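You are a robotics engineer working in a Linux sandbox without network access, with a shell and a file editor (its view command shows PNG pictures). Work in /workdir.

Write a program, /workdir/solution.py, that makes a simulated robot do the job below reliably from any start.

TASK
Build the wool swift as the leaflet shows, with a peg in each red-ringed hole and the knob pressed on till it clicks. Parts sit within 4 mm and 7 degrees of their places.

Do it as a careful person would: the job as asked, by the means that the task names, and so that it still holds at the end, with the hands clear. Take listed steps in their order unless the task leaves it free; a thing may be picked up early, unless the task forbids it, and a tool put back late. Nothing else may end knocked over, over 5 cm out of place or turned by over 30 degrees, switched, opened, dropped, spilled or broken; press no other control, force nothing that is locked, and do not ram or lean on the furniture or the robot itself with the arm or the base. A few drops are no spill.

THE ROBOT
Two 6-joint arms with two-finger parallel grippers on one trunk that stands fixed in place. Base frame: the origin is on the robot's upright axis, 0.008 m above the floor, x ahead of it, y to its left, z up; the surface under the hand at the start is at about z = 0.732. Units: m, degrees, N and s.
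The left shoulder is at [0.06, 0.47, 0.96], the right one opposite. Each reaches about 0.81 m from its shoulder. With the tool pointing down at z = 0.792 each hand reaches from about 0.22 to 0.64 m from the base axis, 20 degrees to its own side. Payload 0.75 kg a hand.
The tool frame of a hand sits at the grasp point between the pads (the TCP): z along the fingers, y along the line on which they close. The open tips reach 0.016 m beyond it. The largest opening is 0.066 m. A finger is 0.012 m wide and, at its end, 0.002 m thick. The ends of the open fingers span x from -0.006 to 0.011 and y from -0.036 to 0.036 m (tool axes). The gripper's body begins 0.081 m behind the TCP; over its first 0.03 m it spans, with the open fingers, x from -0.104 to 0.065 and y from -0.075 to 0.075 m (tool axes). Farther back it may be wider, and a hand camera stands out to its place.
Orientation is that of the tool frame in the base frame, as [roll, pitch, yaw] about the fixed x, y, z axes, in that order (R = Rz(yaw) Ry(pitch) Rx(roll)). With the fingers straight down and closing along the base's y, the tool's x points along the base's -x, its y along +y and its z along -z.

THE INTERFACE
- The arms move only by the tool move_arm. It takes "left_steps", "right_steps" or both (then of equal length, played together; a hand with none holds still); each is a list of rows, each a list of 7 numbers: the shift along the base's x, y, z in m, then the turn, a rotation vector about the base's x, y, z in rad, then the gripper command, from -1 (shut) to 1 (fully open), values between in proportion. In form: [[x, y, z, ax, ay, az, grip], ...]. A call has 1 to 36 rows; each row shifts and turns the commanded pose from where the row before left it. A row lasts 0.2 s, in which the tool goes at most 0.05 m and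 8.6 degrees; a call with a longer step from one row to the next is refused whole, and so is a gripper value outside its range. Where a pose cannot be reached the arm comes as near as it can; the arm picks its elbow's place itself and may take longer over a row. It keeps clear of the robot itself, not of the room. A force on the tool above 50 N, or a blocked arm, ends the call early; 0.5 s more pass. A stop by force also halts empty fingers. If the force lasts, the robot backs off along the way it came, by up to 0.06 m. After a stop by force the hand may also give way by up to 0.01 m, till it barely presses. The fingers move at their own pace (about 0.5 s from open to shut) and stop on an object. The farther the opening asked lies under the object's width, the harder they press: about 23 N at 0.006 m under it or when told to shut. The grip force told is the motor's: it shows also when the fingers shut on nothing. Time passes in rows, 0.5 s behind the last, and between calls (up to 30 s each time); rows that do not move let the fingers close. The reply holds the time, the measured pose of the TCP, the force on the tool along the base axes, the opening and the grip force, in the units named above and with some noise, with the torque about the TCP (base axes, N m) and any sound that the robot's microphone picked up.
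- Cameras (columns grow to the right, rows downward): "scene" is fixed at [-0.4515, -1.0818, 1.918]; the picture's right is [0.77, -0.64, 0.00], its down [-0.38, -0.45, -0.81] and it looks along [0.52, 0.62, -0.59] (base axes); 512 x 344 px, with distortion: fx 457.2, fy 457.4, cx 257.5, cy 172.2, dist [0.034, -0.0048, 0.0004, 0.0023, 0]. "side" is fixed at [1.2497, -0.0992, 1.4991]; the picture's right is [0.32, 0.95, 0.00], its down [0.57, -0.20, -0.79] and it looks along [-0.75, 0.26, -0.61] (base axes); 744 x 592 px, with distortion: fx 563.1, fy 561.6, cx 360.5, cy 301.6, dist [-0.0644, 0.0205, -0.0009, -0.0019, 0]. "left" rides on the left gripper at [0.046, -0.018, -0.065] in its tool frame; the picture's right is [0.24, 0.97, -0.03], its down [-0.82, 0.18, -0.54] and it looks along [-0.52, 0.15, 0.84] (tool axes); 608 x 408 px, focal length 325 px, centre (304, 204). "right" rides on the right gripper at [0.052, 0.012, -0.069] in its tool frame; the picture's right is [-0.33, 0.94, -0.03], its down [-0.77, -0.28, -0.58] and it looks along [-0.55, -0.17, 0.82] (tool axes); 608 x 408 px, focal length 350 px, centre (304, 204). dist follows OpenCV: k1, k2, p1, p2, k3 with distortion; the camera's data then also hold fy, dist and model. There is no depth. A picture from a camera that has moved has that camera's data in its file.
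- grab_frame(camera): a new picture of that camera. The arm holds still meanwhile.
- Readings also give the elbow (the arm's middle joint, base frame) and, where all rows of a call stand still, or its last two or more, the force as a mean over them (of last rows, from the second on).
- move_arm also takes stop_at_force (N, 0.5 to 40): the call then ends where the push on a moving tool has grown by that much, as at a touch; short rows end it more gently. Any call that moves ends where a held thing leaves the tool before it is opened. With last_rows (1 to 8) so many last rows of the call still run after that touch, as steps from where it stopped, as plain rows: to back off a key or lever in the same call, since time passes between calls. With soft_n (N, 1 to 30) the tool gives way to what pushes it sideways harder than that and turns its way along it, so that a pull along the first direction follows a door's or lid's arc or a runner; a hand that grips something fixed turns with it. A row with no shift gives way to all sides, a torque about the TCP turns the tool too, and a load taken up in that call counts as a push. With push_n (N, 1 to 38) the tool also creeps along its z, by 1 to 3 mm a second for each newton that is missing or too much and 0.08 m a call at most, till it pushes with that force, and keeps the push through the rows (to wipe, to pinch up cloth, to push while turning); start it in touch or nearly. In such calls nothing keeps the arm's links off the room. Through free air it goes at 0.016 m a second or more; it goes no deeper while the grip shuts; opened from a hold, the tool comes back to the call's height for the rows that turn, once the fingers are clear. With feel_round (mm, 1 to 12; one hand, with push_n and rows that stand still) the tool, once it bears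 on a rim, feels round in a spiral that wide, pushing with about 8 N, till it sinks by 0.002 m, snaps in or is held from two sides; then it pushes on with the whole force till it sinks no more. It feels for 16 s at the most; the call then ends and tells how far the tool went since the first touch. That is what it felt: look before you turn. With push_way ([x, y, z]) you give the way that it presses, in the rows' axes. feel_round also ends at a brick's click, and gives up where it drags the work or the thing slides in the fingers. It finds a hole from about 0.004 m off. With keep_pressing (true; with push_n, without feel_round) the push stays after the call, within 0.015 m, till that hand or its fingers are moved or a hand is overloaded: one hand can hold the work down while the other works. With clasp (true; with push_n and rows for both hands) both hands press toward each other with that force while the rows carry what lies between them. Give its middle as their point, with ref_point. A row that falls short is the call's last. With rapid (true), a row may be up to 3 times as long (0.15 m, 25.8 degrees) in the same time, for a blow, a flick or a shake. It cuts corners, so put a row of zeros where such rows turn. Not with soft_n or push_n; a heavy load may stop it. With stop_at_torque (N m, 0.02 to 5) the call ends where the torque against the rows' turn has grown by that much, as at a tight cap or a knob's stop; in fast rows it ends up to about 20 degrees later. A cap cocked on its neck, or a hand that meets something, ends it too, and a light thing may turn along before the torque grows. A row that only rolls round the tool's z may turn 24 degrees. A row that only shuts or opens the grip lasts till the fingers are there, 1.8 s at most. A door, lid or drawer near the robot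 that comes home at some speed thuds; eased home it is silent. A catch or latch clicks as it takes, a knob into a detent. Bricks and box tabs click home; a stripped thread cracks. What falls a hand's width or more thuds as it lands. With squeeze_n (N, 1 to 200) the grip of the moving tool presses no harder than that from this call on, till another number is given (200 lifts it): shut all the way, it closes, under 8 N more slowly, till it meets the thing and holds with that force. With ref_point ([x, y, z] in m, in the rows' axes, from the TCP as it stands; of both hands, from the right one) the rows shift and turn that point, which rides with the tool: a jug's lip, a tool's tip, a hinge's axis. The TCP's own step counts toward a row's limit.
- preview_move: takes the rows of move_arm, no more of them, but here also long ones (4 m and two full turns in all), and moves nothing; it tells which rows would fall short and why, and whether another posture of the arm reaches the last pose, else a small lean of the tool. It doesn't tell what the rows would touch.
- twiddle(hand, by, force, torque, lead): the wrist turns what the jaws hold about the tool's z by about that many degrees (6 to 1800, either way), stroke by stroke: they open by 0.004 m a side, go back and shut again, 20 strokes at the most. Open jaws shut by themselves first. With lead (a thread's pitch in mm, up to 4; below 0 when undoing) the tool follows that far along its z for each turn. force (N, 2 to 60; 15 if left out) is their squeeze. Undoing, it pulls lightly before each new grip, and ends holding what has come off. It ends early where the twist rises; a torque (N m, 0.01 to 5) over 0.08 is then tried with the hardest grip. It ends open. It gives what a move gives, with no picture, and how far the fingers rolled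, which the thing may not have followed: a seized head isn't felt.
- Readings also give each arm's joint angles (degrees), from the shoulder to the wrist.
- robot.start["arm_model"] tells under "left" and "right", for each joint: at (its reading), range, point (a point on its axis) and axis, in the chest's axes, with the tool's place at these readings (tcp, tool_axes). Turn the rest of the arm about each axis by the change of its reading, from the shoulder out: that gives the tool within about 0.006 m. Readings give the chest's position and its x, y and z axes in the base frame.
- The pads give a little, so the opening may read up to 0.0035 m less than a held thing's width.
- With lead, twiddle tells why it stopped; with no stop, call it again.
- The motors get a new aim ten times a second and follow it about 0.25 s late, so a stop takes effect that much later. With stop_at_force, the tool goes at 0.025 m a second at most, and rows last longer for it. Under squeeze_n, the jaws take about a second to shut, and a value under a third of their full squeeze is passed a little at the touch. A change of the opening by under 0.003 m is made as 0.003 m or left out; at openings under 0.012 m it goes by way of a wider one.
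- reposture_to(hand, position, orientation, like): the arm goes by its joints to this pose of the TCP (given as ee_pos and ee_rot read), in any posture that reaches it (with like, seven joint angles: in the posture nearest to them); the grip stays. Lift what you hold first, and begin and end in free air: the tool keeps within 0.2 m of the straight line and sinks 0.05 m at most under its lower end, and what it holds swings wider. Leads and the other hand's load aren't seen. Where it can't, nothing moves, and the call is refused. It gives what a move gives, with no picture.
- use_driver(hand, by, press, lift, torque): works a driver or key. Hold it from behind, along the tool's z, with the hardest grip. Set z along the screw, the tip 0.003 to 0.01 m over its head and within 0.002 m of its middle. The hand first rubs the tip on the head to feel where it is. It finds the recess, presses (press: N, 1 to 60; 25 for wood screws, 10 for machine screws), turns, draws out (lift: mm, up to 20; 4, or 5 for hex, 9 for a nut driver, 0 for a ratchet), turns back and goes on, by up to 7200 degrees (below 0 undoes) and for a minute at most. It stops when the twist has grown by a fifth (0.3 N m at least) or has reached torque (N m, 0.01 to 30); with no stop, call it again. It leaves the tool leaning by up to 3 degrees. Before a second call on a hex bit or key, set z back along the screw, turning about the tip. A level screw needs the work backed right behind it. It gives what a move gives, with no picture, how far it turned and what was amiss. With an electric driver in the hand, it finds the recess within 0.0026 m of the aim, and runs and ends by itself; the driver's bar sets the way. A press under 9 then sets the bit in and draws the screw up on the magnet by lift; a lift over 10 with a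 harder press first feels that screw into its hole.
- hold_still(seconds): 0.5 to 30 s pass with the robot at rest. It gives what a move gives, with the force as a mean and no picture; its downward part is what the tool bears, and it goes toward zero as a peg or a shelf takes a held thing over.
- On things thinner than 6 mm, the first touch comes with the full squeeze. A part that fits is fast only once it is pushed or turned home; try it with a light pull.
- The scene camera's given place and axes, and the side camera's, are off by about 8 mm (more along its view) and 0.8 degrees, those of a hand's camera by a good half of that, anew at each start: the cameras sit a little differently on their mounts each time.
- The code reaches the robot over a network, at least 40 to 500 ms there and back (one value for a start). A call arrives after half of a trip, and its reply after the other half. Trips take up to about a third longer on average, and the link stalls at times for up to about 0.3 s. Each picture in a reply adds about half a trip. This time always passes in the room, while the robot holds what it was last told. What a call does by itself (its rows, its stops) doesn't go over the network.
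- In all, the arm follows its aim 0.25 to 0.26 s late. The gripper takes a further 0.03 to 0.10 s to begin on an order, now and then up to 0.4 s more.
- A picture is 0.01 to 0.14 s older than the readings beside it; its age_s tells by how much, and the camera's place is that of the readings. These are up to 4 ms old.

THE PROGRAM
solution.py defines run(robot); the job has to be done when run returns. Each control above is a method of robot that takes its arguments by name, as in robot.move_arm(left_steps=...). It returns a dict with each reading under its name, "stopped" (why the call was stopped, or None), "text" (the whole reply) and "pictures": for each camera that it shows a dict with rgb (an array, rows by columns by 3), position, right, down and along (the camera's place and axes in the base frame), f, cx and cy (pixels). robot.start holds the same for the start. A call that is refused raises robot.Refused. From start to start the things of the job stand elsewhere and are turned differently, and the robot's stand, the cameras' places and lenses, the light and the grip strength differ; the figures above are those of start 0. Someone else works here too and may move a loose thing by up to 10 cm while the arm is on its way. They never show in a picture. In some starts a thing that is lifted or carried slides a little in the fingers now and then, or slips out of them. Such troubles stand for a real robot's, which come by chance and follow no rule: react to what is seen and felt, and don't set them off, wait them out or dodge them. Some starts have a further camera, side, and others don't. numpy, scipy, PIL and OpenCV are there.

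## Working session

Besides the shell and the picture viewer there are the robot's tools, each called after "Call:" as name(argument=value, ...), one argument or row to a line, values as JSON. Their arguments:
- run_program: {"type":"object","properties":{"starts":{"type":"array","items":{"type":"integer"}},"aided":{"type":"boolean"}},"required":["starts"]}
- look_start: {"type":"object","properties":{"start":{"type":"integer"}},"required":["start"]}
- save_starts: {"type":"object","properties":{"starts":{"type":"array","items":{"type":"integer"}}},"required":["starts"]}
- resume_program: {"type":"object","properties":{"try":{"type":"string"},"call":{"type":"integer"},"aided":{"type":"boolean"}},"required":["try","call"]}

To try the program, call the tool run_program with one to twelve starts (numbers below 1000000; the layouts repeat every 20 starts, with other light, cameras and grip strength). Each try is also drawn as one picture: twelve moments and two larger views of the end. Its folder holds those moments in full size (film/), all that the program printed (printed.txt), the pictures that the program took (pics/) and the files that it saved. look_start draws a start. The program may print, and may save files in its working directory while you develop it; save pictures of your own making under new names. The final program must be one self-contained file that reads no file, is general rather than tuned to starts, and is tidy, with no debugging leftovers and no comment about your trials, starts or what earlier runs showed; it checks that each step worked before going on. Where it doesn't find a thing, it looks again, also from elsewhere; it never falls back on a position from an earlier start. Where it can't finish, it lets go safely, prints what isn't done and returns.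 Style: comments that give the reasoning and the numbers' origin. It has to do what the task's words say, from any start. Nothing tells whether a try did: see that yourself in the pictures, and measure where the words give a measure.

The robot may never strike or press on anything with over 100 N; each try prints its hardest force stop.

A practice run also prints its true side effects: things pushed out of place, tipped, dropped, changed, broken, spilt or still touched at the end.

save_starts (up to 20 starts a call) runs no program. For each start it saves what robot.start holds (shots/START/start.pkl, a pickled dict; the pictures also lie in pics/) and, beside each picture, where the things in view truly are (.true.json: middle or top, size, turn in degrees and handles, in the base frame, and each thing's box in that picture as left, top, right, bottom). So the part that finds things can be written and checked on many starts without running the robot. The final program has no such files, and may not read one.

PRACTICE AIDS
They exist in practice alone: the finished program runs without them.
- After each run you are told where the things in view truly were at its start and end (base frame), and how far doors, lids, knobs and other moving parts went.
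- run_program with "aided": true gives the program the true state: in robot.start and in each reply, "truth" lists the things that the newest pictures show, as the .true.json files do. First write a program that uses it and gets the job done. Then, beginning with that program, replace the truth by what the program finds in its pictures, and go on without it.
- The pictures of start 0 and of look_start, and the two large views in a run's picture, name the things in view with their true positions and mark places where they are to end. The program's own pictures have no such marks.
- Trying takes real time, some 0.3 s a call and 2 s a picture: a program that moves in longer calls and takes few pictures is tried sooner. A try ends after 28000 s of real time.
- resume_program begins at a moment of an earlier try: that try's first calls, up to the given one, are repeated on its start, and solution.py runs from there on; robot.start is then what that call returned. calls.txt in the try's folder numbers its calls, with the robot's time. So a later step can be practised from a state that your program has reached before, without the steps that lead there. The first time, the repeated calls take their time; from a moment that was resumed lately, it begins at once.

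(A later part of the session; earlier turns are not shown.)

```bash
cd /workdir && cat src/50_part.py src/60_bench.py
```

```text
# ---------------------------------------------------------------- the kit

PAD = np.array([2.5, 0, 7]) * MM   # the middle of the fingers' pads in the tool frame
TURNS = np.array([pose(axes=rot_z(turn * DEG)) for turn in range(0, 360, 15)])


def grip_at(point, lean, bite=0.0):
    """The tool's pose in a part's frame: pads at a point or a bite short of it, leaning about the part's y."""
    return pose(point, rot_y(-lean) @ FINGERS_DOWN) @ pose(-PAD - bite * UP)


def resting(shape, axes, level):
    """The pose at which a shape, turned like this, rests on a level with its middle over the origin."""
    lowest = (shape.corners @ axes[2]).min()
    return pose([*-axes[:2] @ shape.middle, level - lowest], axes)


class Part:
    """A part of the kit. Its frame has z up as it sits in the swift, from the middle of its underside."""

    contrast = 1.0   # how plainly its edges show, against wood's

    def __init__(self, name, shape, width):
        self.name, self.shape = name, shape
        self.width = width                   # between the fingers
        self.girth, self.height = 2 * shape.high[1], shape.high[2]
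        self.pose = None
        self.holders = []                    # the poses at which the board has a holder for it
        self.riders = []                     # the parts that move with it once they are mounted
        self.mounted = False
        self.tries = 0                       # at mounting it
        self.takes = []                      # the tool poses that it has been reached for with

    @property
    def body(self):
        return self.shape, self.pose

    @property
    def middle(self):
        return apply(self.pose, self.shape.middle)

    def lookalikes(self):
        """The poses that only a close look tells from its supposed one."""
        return [self.pose]

    def withdrawn(self, tool, grip):
        """A tool pose moved back along the fingers till their tips are 24 mm clear of the part."""
        points = apply(inverse(grip), self.shape.skin)
        between = points[abs(points[:, 0] - PAD[0]) < 0.026]
        return tool @ pose((between[:, 2].min() - 0.04) * UP)


class Bar(Part):
    """A foot or an arm."""

    slant = 0.6   # the sine of how far from level the fingers may close on it

    def __init__(self, name, size, notch_up, scale, holes=()):
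        self.make_shape = functools.partial(bar_shape, size, notch_up, scale, holes)
        super().__init__(name, self.make_shape(), size[1] * scale * MM)

    def equivalents(self, frame):
        """The frames that put it at the very same place."""
        return frame @ TURNS[::len(TURNS) // 2]

    def attitudes(self):
        """How it may be laid down on the way to its seat."""
        return [np.eye(3)]

    def grips(self):
        """Costs and grips: as near the middle as the crossing bar lets the fingers be."""
        for beside, side, lean in itertools.product((16, 26, 45), (-1, 1), range(-40, 41, 10)):
            point = [side * (self.width / 2 + beside * MM), 0, self.height / 2 + 4 * MM]
            yield (beside / 30) ** 2 + (lean / 45) ** 2, grip_at(point, lean * DEG)

    def candidates(self, search, level, count, askew):
        """Likely poses on a level: flat, or askew, as when one side rests on the board's edge."""
        turns = np.arange(0, np.pi, 4.5 * MM / self.shape.high[0])
        return [frame for roll in ((-26, -13, 13, 26) if askew else (0,))
                for frame in search.lying(self.shape, resting(self.shape, rot_x(roll * DEG), level), turns, count)]

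    def may_look(self, colour):
        """Wood is warm in colour or burnt out to white, never green."""
        red, green, blue = colour
        return red > 0.97 * green and red > blue


class Round(Part):
    """A part from the lathe, with the heights in mm at which it may be gripped, the best first."""

    slant = 0.2
    profile, grip_heights, bores = [], [], ()

    def __init__(self, name, scale):
        self.radii, self.heights = np.transpose(self.profile) * scale * MM
        shape = turned_shape(self.profile, scale, self.bores)
        super().__init__(name, shape, 2 * self.radius_at(self.grip_heights[0] * MM))

    def radius_at(self, height):
        return np.interp(height, self.heights, self.radii)

    def equivalents(self, frame):
        level = bearing(frame[2, :2])   # the turn that makes y level
        return frame @ pose(axes=rot_z(level)) @ TURNS

    def attitudes(self):
        return [np.eye(3), rot_y(np.pi / 2)]

    def grips(self):
        """Costs and grips. A little lean shows the part's tip to the camera; tight spots take the fingertips."""
        leans = range(-60, 61, 5) if tilt_of(self.pose) < 30 * DEG else range(-180, 180, 5)
        for (rank, height), bite, lean in itertools.product(enumerate(self.grip_heights), (0, 5.5, 8.5), leans):
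            cost = 0.2 * rank + 0.2 * bite + min(((lean - 15) / 45) ** 2, 3)
            yield cost, grip_at(height * MM * UP, lean * DEG, bite * MM)

    def candidates(self, search, level, count, askew):
        """Likely poses on a level: upright, by its top or its sides, or askew, which is on its side."""
        if askew:
            turns = np.arange(0, 2 * np.pi, 6 * MM / self.height)
            return search.lying(self.shape, resting(self.shape, rot_y(np.pi / 2), level), turns, count)
        ribs = [(self.radius_at(z), z) for z in self.height * np.array([0.38, 0.5, 0.62, 0.78, 0.92])]
        return (search.lying(self.shape, pose(level * UP), [0], count)
                + search.standing(pose(level * UP), ribs[:5 if self.height > 2 * self.width else 3], count))


class Spindle(Round):
    profile, grip_heights = SPINDLE, [44]
    contrast = 0.75   # it mirrors the felt

    def may_look(self, colour):
        return min(colour) > 0.6 * max(colour) and 45 < min(colour) < 215


class Bush(Round):
    profile, grip_heights, bores = BUSH, [13.5, 8], (CENTRE_HOLE, CENTRE_HOLE)

    def may_look(self, colour):
        return min(colour) > 0.6 * max(colour)


class Knob(Round):
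    profile, grip_heights, bores = KNOB, [14, 9], (KNOB_HOLE,)

    def may_look(self, colour):
        """Red, or pink where it shines."""
        red, green, blue = colour
        return red > 1.12 * green and abs(green - blue) < 0.5 * (red - green)

    def lookalikes(self):
        """From afar it is a red ball, whether it stands, lies on its side or rests on its dome."""
        return [pose(self.middle, rot_z(turn * DEG) @ rot_y(tilt * DEG)) @ pose(-self.shape.middle)
                for tilt, step in ((0, 360), (90, 20), (125, 30), (155, 60), (180, 360)) for turn in range(0, 360, step)]


class Peg(Round):
    profile, grip_heights = PEG, [50, 62, 74]

    def may_look(self, colour):
        red, green, blue = colour
        return red > 1.1 * blue and 0.58 * red < green < 1.03 * red


# ---------------------------------------------------------------- the bench: what is where, and getting about

# Poses for the first look round, varied so that every joint's error shows. The TCP's x, its y to the arm's own
# side, its height over the table, then the lean outward, the lean sideways and the spin in degrees.
SURVEY = [(0.33, 0.30, 0.30, -20, 0, 0), (0.24, 0.33, 0.22, -15, 10, 60), (0.42, 0.35, 0.26, -25, -10, 80),
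          (0.50, 0.33, 0.22, -15, 0, 10), (0.52, 0.28, 0.26, 5, 10, -70), (0.40, 0.24, 0.20, -15, -12, -50),
          (0.27, 0.16, 0.24, -15, 0, 30), (0.42, 0.12, 0.27, 0, 12, 70), (0.33, 0.03, 0.22, -5, 0, 10),
          (0.38, -0.03, 0.17, 25, 0, 45), (0.44, 0.02, 0.19, 25, -10, -40), (0.46, 0.06, 0.18, 20, 5, 110),
          (0.36, 0.02, 0.17, 10, 10, -85), (0.45, 0.05, 0.18, 30, 0, 0)]
REST = (0.32, 0.38, 0.24, -5, 0, 0)
# Where parts may lie, from the board's middle: up to the table's near edge and its ends, and a little beyond the board.
WORK_AREA = box((-0.19, -0.58, 0), (0.29, 0.58, 0))
TABLE_HEIGHT = 0.75   # roughly, as described; the felt's own height comes from the calibration
FINGER_TINT = (1.06, 1, 0.85)   # the grey fingers in the room's warm light, as a camera without a cast shows them
ROOM = 0.02           # kept from all things on the way: the arm was found to stray by 4 mm, and 16 at the most
SEEN, PLAIN = 0.22, 0.36   # supports from which a fit is believed, and beyond doubt; wrong ones get about 0.1


def survey_pose(arm, x, y, height, lean, side_lean, spin):
    place = np.array([x, y * arm.side, TABLE_HEIGHT + height])
    axes = rot_z(bearing(place - arm.shoulder)) @ rot_y(-lean * DEG) @ rot_x(arm.side * side_lean * DEG)
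    return pose(place, axes @ rot_z(arm.side * spin * DEG) @ FINGERS_DOWN)


def cheapest(options, *further_costs):
    """The cheapest of (cost, option) pairs. Further costs are slow, so they are asked only where they can matter."""
    least, best = np.inf, None
    for cost, option in sorted(options, key=lambda pair: pair[0]):
        for further_cost in further_costs:
            cost += further_cost(option) if cost < least else 0
        if cost < least:
            least, best = cost, option
    return least, best


def spreads(shift, rise, roll, turn):
    """What a Fit lets a resting part do, from mm and degrees."""
    return [shift * MM, shift * MM, rise * MM, roll * DEG, min(roll, turn) * DEG, turn * DEG, 0]


class Bench:
    """The robot's knowledge of the board and the parts, and its ways of looking and moving among them."""

    def __init__(self, robot):
        self.arms = left, right = Arm(robot, "left"), Arm(robot, "right")
        left.other, right.other = right, left
        self.parts = []
        self.level = TABLE_HEIGHT                # of the felt
        self.board, self.scale = None, 1.0
        self.ground, self.fixtures, self.clutter = [], [(PLATFORM, np.eye(4))], []

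    # ---- moving

    def bodies(self, without=None):
        """All that stands on the ground."""
        absent = [without] + [arm.held for arm in self.arms]
        return self.fixtures + [part.body for part in self.parts if part.pose is not None and part not in absent]

    def route(self, arm, goal, other_joints):
        """The ways that take the tool to a pose: straight out into free air, across, and straight in; or None."""
        obstacles, other_arm = self.bodies() + self.ground, arm.other.laden(other_joints)

        def room(joints):
            """From the things, and from the other arm, which strays too."""
            points = skin_of(arm.laden(joints))
            return np.array([clearance(points, obstacles, 2 * ROOM), clearance(points, other_arm, 2 * ROOM) - 0.01])

        def exits(start):
            tool, cramped = arm.tool_at(start), room(start)
            if cramped.min() > ROOM:
                yield 0, [start]
            home = unit(survey_pose(arm, *REST)[:3, 3] - tool[:3, 3])
            for toll, direction in ((1, UP), (1.3, -tool[:3, 2]), (1.5, unit(UP + home)), (1.7, home)):
                for distance in (0.02, 0.04, 0.07, 0.11, 0.17):
                    way = arm.line(tool, shifted(tool, distance * direction))
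                    rooms = np.array([room(joints) for joints in way[-4:]] if way else [-np.inf])
                    if np.any(rooms < np.minimum(cramped - 2 * MM, ROOM)):
                        break
                    if rooms[-1].min() > ROOM:
                        yield toll * distance, [start, *way]

        def blocked(ends):
            across = arm.swing(ends[0][-1], ends[1][-1], 0.02)
            return 0 if all(room(joints).min() > 0.9 * ROOM for joints in across[2::4] + across) else np.inf

        end = arm.reach(goal)
        if room(end)[1] < ROOM:
            return None
        ends = [arm.aim], [end]
        if room(arm.aim).min() < ROOM or blocked(ends):
            pairs = itertools.product(exits(arm.aim), exits(end))
            _, ends = cheapest([(a + b, (out, back)) for (a, out), (b, back) in pairs], blocked)
        return ends and (ends[0][1:], arm.swing(ends[0][-1], ends[1][-1]), ends[1][-2::-1])

    def travel(self, arm, goal, has_priority=True):
        """Takes the tool to a pose. If need be, the other arm is parked first, and then this one on its way."""
        ways = self.route(arm, goal, arm.other.joints)
        for each in (arm.other, arm):
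            if ways is None and has_priority:
                self.park(each, has_priority=False)
                ways = self.route(arm, goal, arm.other.joints)
        if ways is None:
            raise Unreachable(f"the {arm.name} arm has no free way")
        arm.move(*ways)

    def park(self, arm, has_priority=True):
        rest = survey_pose(arm, *REST)
        if norm(arm.miss(rest, PAD)) > 0.04:
            self.travel(arm, rest, has_priority)

    # ---- looking

    def look(self, points, earlier=(), arms=None, distance=0.16, keep_off=()):
        """A new view of some points, from another side than the earlier views and with little in the way."""
        centre = points.mean(0)
        points = points[::len(points) // 60 + 1]
        sights = [unit(centre - view.eye) for view in earlier]
        options = []
        for arm in arms or [arm for arm in self.arms if not arm.held]:
            camera, radial = arm.camera, bearing(centre - arm.shoulder)
            for turn, lean, side_lean in itertools.product(range(-90, 91, 30), range(-20, 56, 15), range(-40, 41, 20)):
                axes = rot_z(radial + turn * DEG) @ rot_y(-lean * DEG) @ rot_x(side_lean * DEG) @ FINGERS_DOWN
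                # The fingers fill the picture's lower corners, so aim with its middle or its upper half.
                for row, farther in itertools.product((-0.35, -0.05), (1, 1.25, 1.6)):
                    sight = axes @ camera[:3, :3] @ unit(np.array([0, row, 1]))
                    tool = pose(centre - sight * distance * farther - axes @ camera[:3, 3], axes)
                    sameness = sum(np.exp((sight @ other - 1) / 0.2) for other in sights)
                    options.append((arm.strain(tool) + 3 * sameness + 2 * farther + (sight[2] + 0.7) ** 2 * 4
                                    + norm(arm.miss(tool, PAD)), (arm, tool)))

        def hindrance(option):
            arm, tool = option
            own = arm.bodies(arm.joints_for(tool), FULL_OPENING)
            busy = arm.other.bodies(arm.other.joints, arm.other.gap) if arm.other.held else []
            load = arm.other.laden(arm.other.joints) if busy else []
            skin = skin_of(own)
            if clearance(skin, self.bodies() + self.ground + self.clutter + load + list(keep_off), 0.033) < 0.033:
                return np.inf
            eye = tool @ arm.camera
            local = apply(inverse(eye), points)
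            outside = np.any(abs(local[:, :2]) > local[:, 2:] * [0.8, 0.55], 1)
            return 4 * np.mean(outside | hidden_by(own[:2] + busy + self.fixtures[:1], points, eye[:3, 3], 2 * MM))

        def cut_off(option):
            other = option[0].other
            stance = other.joints if other.held else other.reach(survey_pose(other, *REST))
            return np.inf if self.route(*option, stance) is None else 0

        _, choice = cheapest(sorted(options, key=lambda pair: pair[0])[:500], hindrance, cut_off)
        if choice is None:
            raise Unreachable("there is no place to look from")
        arm, tool = choice
        self.travel(arm, tool)
        if arm.opening < FULL_OPENING:
            arm.set_opening(FULL_OPENING)
        return View(arm)

    def look_at(self, part, earlier=(), arms=None):
        distance = 0.14 + 0.25 * norm(part.shape.high - part.shape.low)
        return self.look(apply(part.pose, part.shape.skin), earlier, arms, distance)

    def fit(self, part, guess, views, spread):
        heading = guess[:3, 0] if tilt_of(guess) < 45 * DEG or isinstance(part, Bar) else guess[:3, 2]
        pivot = pose(apply(guess, part.shape.middle), rot_z(bearing(heading)))
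        loads = [arm.laden(arm.joints)[-1] for arm in self.arms if arm.held]
        return Fit(part.shape, guess, pivot, spread, views, self.bodies(part) + loads)

    def refit(self, part, views, spread=spreads(4, 2, 3, 3), guesses=()):
        """Corrects a part's pose by these views; tells whether they show it near its supposed pose or a guess."""
        fit = best_of(self.fit(part, guess, views, spread) for guess in guesses or [part.pose])
        trace("refit", part.name, "support", fit.support, "moved", (apply(fit.pose, part.shape.middle) - part.middle) / MM, "tilt", tilt_of(fit.pose) / DEG, "doubt", fit.doubt(part.shape.middle) / MM, show=(views, part.shape, fit.pose))
        seen = fit.support > SEEN * part.contrast
        if seen:
            part.pose = fit.pose
        return seen

    def colour_of(self, shape, frame, views, others):
        """The colour of what the views show at a shape's upper half."""
        points = apply(frame, shape.middle + 0.7 * (shape.skin - shape.middle))
        points = points[points[:, 2] >= np.percentile(points[:, 2], 65)]
        seen = [(view, points[view.shows(points, others)]) for view in views]
        colours = [sample(view.colours, view.project(spots)[None])[0] for view, spots in seen if len(spots)]
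        return np.median(np.concatenate(colours), 0) if colours else np.zeros(3)

    # ---- finding

    def find(self, parts, search, levels):
        """Gives poses to as many of some like parts as a search shows at these levels; tells whether to all."""
        part, fits, searches = parts[0], [], [search]
        if part.holders:   # a search of its own round them, where bolder edges elsewhere do not crowd it out
            searches.append(Search(search.views, np.concatenate([apply(at, 0.08 * spokes(8)) for at in part.holders])))
        for askew, enough in ((False, PLAIN), (True, SEEN)):
            for each in parts:
                each.pose = None
            guesses = [guess for each, level in itertools.product(searches, levels)
                       for guess in part.candidates(each, level, len(parts) + 5, askew)]
            for guess in guesses + ([] if askew else part.holders):
                if self.is_vacant(part, guess, 0.5):
                    fit = self.fit(part, guess, search.views, spreads(3, 3, 6, 2 if isinstance(part, Bar) else 6))
                    trace("   candidate", part.name, guess[:3, 3].round(3), "support", fit.support, "tilt", tilt_of(fit.pose) / DEG, self.colour_of(part.shape, fit.pose, search.views, self.bodies()), self.is_likely(part, fit)) if fit.support > 0.15 else 0
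                    if fit.support > SEEN * part.contrast and self.is_likely(part, fit):
                        fits.append(fit)
            for each in parts:
                best = best_of(fit for fit in fits if self.is_vacant(each, fit.pose, 0.12))
                if best and best.support > enough * part.contrast:
                    each.pose = best.pose
                    trace("found", each.name, each.middle.round(3), "support", best.support, "tilt", tilt_of(each.pose) / DEG)
            if parts[-1].pose is not None:
                return True
        return False

    def is_vacant(self, part, frame, share):
        """Whether no more than a share of the part would be inside other parts at this pose."""
        points = apply(frame, part.shape.middle + 0.8 * (part.shape.skin - part.shape.middle))
        inside = [shape.contains(apply(inverse(at), points)) for shape, at in self.bodies(part)[len(self.fixtures):]]
        return not inside or np.any(inside, 0).mean() <= share

    def is_likely(self, part, fit):
        """Whether a fit has the part's colour, and is not sunk into the ground."""
        return (clearance(apply(fit.pose, part.shape.skin), self.ground, MM) > -3.5 * MM
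                and part.may_look(self.colour_of(part.shape, fit.pose, fit.views, self.bodies())))

    def recognise(self, part, views):
        """Adds two close views of where a part is thought to be; tells whether they show it."""
        try:
            views.append(self.look_at(part, views[-1:]))
            views.append(self.look_at(part, views[-1:], [views[-1].arm]))
        except Unreachable:
            return False
        turning = 3 if isinstance(part, Bar) else 6
        return self.refit(part, views[-2:], spreads(4, 2, turning, turning), part.lookalikes())

    def locate(self, part):
        """Returns two close views of a part. If it is gone, it is sought round about there, then all over the table."""
        views, last = [], part.pose
        if last is not None and self.recognise(part, views):
            return views
        # It may lie on the table, on the felt, or on any bar.
        tops = [each.pose[2, 3] + each.height for each in self.parts if isinstance(each, Bar) and each.mounted]
        levels = [self.level, self.table, *np.unique(np.rint(np.array([self.level + 0.021, *tops]) / LAYER)) * LAYER]
        everywhere = [apply(self.board, [x, y, 0]) for x, ys in ((-0.09, (-0.46, 0.46)), (0.12, (0.46, -0.46)))
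                      for y in np.linspace(*ys, 7)]
        likely = part.holders[:1] if last is None else [last]
        for spots in [[*frame[:2, 3], self.level] + 0.07 * spokes(5) for frame in likely] + [everywhere]:
            for spot in spots:
                with contextlib.suppress(Unreachable):
                    views.append(self.look(spot + 0.08 * spokes(12), views[-2:], distance=0.25))
            for _ in range(2):   # the close views of a false find rule it out the second time
                if not self.find([part], Search(list(views), apply(self.board, WORK_AREA)), levels):
                    break
                if self.recognise(part, views):
                    return views[-2:]
            part.pose = last
        raise Setback(f"the {part.name} is nowhere to be seen")

    @property
    def table(self):
        return self.level - BOARD[2] * self.scale * MM

    def survey(self):
        """Looks round with both hands, calibrates them, finds the board, and returns the views."""
        def visit(arm, *where):
            arm.move(arm.swing(arm.aim, arm.solve(survey_pose(arm, *where))))

        for arm in self.arms:
            visit(arm, *SURVEY[0])
        views = []
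        for ahead in (0.0, 0.05):
            for arm in self.arms:
                for x, *rest in SURVEY:
                    visit(arm, x + ahead, *rest)
                    views.append(View(arm))
                visit(arm, *REST)
                arm.cast = np.median([view.finger_tint() for view in views[-len(SURVEY):]], 0) / FINGER_TINT
            self.level, doubt = calibrate(self.arms, views, TABLE_HEIGHT)
            trace("level", self.level, "doubt", doubt / MM)
            if doubt < 0.5 * MM:
                self.find_board(views)
                self.furnish()
                return views
        raise Setback("the arms could not be calibrated on the felt")

    def find_board(self, views):
        """The board's pose and the kit's scale: roughly from where the green ends, then by the edges."""
        def green_within(image, size):
            rows, columns = 2 * np.rint(size / 6).astype(int) + 1
            return cv2.boxFilter(image, -1, (columns, rows), normalize=False, borderType=cv2.BORDER_CONSTANT)

        grid = level_grid(*WORKSPACE, 3 * MM, self.level)
        green, seen = np.sum([[view.from_above(image, grid) * (norm(grid - view.eye) < 0.6)
                               for image in (view.felt() * view.unscreened, view.unscreened)] for view in views], 0)
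        share, middle = np.minimum(green / (seen + 1), 0.5), grid.mean((0, 1))
        options = []
        for turn in np.arange(-20, 21) * DEG:
            turned = (grid - middle) @ rot_z(turn).T + middle
            upright = sample(share, (turned - grid[0, 0])[..., 1::-1] / (3 * MM))
            for scale in np.arange(0.86, 1.1, 0.01):
                felt = (BOARD[:2] - 2 * BOARD_RIM) * scale
                inner, exact, outer = [green_within(upright, felt + border) for border in (-30, 0, 30)]
                score = (exact - inner) - (outer - exact)
                options.append((-score.max(), (pose(turned.reshape(-1, 3)[score.argmax()], rot_z(turn)), scale)))
        self.board, self.scale = cheapest(options)[1]
        for shifts in (np.arange(-4, 5) * 0.015, [0]):   # an arm of the swift may cover one end of the felt
            shape, guesses = board_shape(self.scale), [self.board @ pose([0, shift, 0]) for shift in shifts]
            fit = best_of(Fit(shape, guess, guess, [6 * MM, 8 * MM, 0, 0, 0, DEG, 0.015], views) for guess in guesses)
            trace("board", fit.pose[:3, 3], bearing(fit.pose[:3, 0]) / DEG, self.scale * fit.growth, "support", fit.support, fit.state)
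            self.board, self.scale = fit.pose, self.scale * fit.growth
        if fit.support < SEEN:
            raise Setback("the board is not to be seen")

    def furnish(self):
        """Sets up what the hands have to keep clear of round the board."""
        half, thickness = BOARD[:2] / 2, BOARD[2]
        slabs = [box((*-half, -thickness), (*half, 0)), box((-400, -900, -50), (900, 900, -thickness))]
        self.ground = [(Shape(slabs, scale=self.scale, spacing=500), self.board)]
        shelf = box((60, 595, -100), (900, 900, 900))   # it stands at the table's left end
        self.fixtures += [(board_shape(self.scale), self.board), (Shape([shelf], spacing=500), self.board)]
        # What lies beyond the board is not the kit's and is not looked into: looks keep well above it.
        beyond = box((half[0] + 30, -900, 0), (900, 900, 120))
        self.clutter = [(Shape([beyond], scale=self.scale, spacing=500), self.board)]
```

```bash
cd /workdir; cat exp9.py; cat dev_rec.py; cat build.py; ls runs | tail -30; ls
```

```text
def run(robot):
    B=restore(robot); arm=B.carrier; peg=arm.held; bar=B.seat_of(peg).bases[0]
    def look(): return B.check_load(arm,B.seat_of(peg),[View(arm),View(arm.other)])
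    def ptrue():
        T=arm.reply.get('truth') or []; A=[t for t in T if 'arm' in t['name']]
        if any(t['tilt']>9 for t in T if 'peg' in t['name']): trace('BOOM',out); raise Setback()
        a=min(A,key=lambda t:abs(wrap(t['yaw']*DEG-bearing(bar.pose[:3,0]),np.pi))); return (a['foot_top_z'][1]-a['foot_top_z'][0]-bar.height)*113/335*1e3
    look(); look()
    for trial in range(12):
        r=(0,1,2)[trial%3]*MM; out=[]
        seat=B.seat_of(peg); arm.settle(B.tool_for(arm,seat.at(seat.depth+4*MM)),arm.hold[:3,3],MM,2*MM,8,fine=True); look()
        seat=B.seat_of(peg); top=seat.at(seat.depth); arm.settle(B.tool_for(arm,shifted(top,MM*UP)),arm.hold[:3,3],.8*MM,1.5*MM,8,fine=True); p0=ptrue()
        for k in range(10):
            h=(arm.tool@arm.hold)[2,3]-top[2,3]
            arm.nudge(B.tool_for(arm,shifted(top,(h-1.2*MM)*UP)),arm.hold[:3,3],fine=True,detours=r*spokes(5) if r else ())
            o=((arm.tool@arm.hold)[:3,3]-top[:3,3])/MM; s='%.1f,%.1f,%.1f p%.1f'%(*o,ptrue()-p0)
            if o[2]<-2.5:
                look(); p=(seat.pose[2,3]-B.seat_of(peg).pose[2,3])/MM; s+=' v%.1f'%p
            out.append(s)
            if o[2]<-2.5 and (p>1 or o[2]+p<-4): break
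        trace('X',r/MM,round(p0,1),' | '.join(out))
        arm.nudge(shifted(arm.tool,6*MM*UP),arm.hold[:3,3],fine=True); ptrue()

# ---- development recorder
import pickle as _pickle, time as _time, traceback as _tb
np.set_printoptions(suppress=True, linewidth=200, precision=3)
_LOG=[]
_SHOW=[]
_vi=View.__init__
def _vinit(s,arm): s.call=len(_LOG); _vi(s,arm)
View.__init__=_vinit
def trace(*a,show=None):
    if show: _SHOW.append((a[:2],[(v.call,v.pose) for v in show[0]],show[1].edges,show[1].planes,show[2])); a=a+(f'#{len(_SHOW)-1}',)
    print(f"[{len(_LOG)}]",*[(round(float(x),3) if isinstance(x,(float,np.floating)) else x.round(1) if isinstance(x,np.ndarray) and abs(x).max()>1.2 else x) for x in a],file=_OUT,flush=True)
import sys as _sys
_OUT=_sys.stdout
_T0=_time.time(); _LIMIT=globals().get('_LIMIT',2700); _CALLS=globals().get('_CALLS',1000); _print=print
def print(*a,**k):
    if 'file' in k or not str(a[0]).startswith('Trying'): _print(*a,**k)
class _Cut(Exception): pass
class _Rec:
    def __init__(s,r): s.r=r; s.start=r.start; s.Refused=r.Refused
    def __getattr__(s,n):
        f=getattr(s.r,n)
        def g(**k):
            if _time.time()-_T0>_LIMIT or len(_LOG)>_CALLS: raise _Cut()
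            r=f(**k); c=dict(r)
            c['pictures']={a:{**p,'rgb':cv2.imencode('.png',np.asarray(p['rgb']))[1]} for a,p in r.get('pictures',{}).items()}
            _LOG.append((n,k,c))
            extra=[l for l in r['text'].split('\n') if not l.startswith(('t:','left_','right_','chest','left joints','right joints','taken'))]
            if extra or r.get('stopped'): trace('REPLY',n,r.get('stopped'),extra)
            return r
        return g
_run=run
def run(robot):
    global _OUT
    _OUT=open('trace.txt','w'); t=_time.time()
    try: _run(_Rec(robot))
    except Exception: trace(_tb.format_exc()); print(_tb.format_exc()[-100:])
    finally:
        trace('real time',_time.time()-t,'cpu',_time.process_time()); _pickle.dump(_SHOW,open('show.pkl','wb')); _pickle.dump((robot.start,_LOG),open('log.pkl','wb'))
import glob,sys,re
src=''.join(open(f).read() for f in sorted(glob.glob('src/*.py')))
if sys.argv[1:]==['final']:
    src=''.join(l for l in src.splitlines(True) if not l.lstrip().startswith('trace('))
    open('solution.py','w').write(src.rstrip()+'\n')
else:
    dev=src+''.join(open(f).read() for f in sys.argv[1:])+open('dev_rec.py').read()
    open('solution.py','w').write(dev); open('sol.py','w').write(dev)
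013_start42
013_start43
013_start44
013_start46
013_start47
013_start48
013_start49
013_start50
013_start51
013_start56
013_start58
014_start47
014_start49
015_start41
015_start47
015_start49
016_start60
016_start61
016_start63
016_start65
016_start68
016_start69
016_start70
016_start71
016_start73
016_start76
016_start78
016_start79
017_start71
018_start71
an1.py
an2.py
an3.py
an4.py
build.py
crops.py
dev_rec.py
dr.py
dr2.py
dr3.py
dr4.py
dr5.py
dr6.py
e1.py
e2.py
e3.py
e4.py
e5.py
e6.py
ed.py
exp1.py
exp2.py
exp3.py
exp4.py
exp5.py
exp6.py
exp7.py
exp8.py
exp9.py
f1.py
f2.py
f3.py
f4.py
f5.py
f6.py
f7.py
fing.pkl
g1.py
jf.py
jf2.py
jp.py
k1.py
kin.py
lay.py
m1.py
m2.py
m3.py
m4.py
m5.py
mv.py
o1
o2
oa.py
old70.py
pics
pl.py
pp.py
pp2.py
prof.py
rec.py
replay.py
rp.py
runs
sfm.py
shots
show.py
sim.py
slim.py
sol.py
sol013.py
sol016.py
solution.py
src
st_016_start71_432.py
start0
state.py
t1.py
t2.py
t3.py
t4.py
t5.py
t6.py
t7.py
t8.py
t9.py
tools.py
tr.py
v
wb.py
xp.py
```

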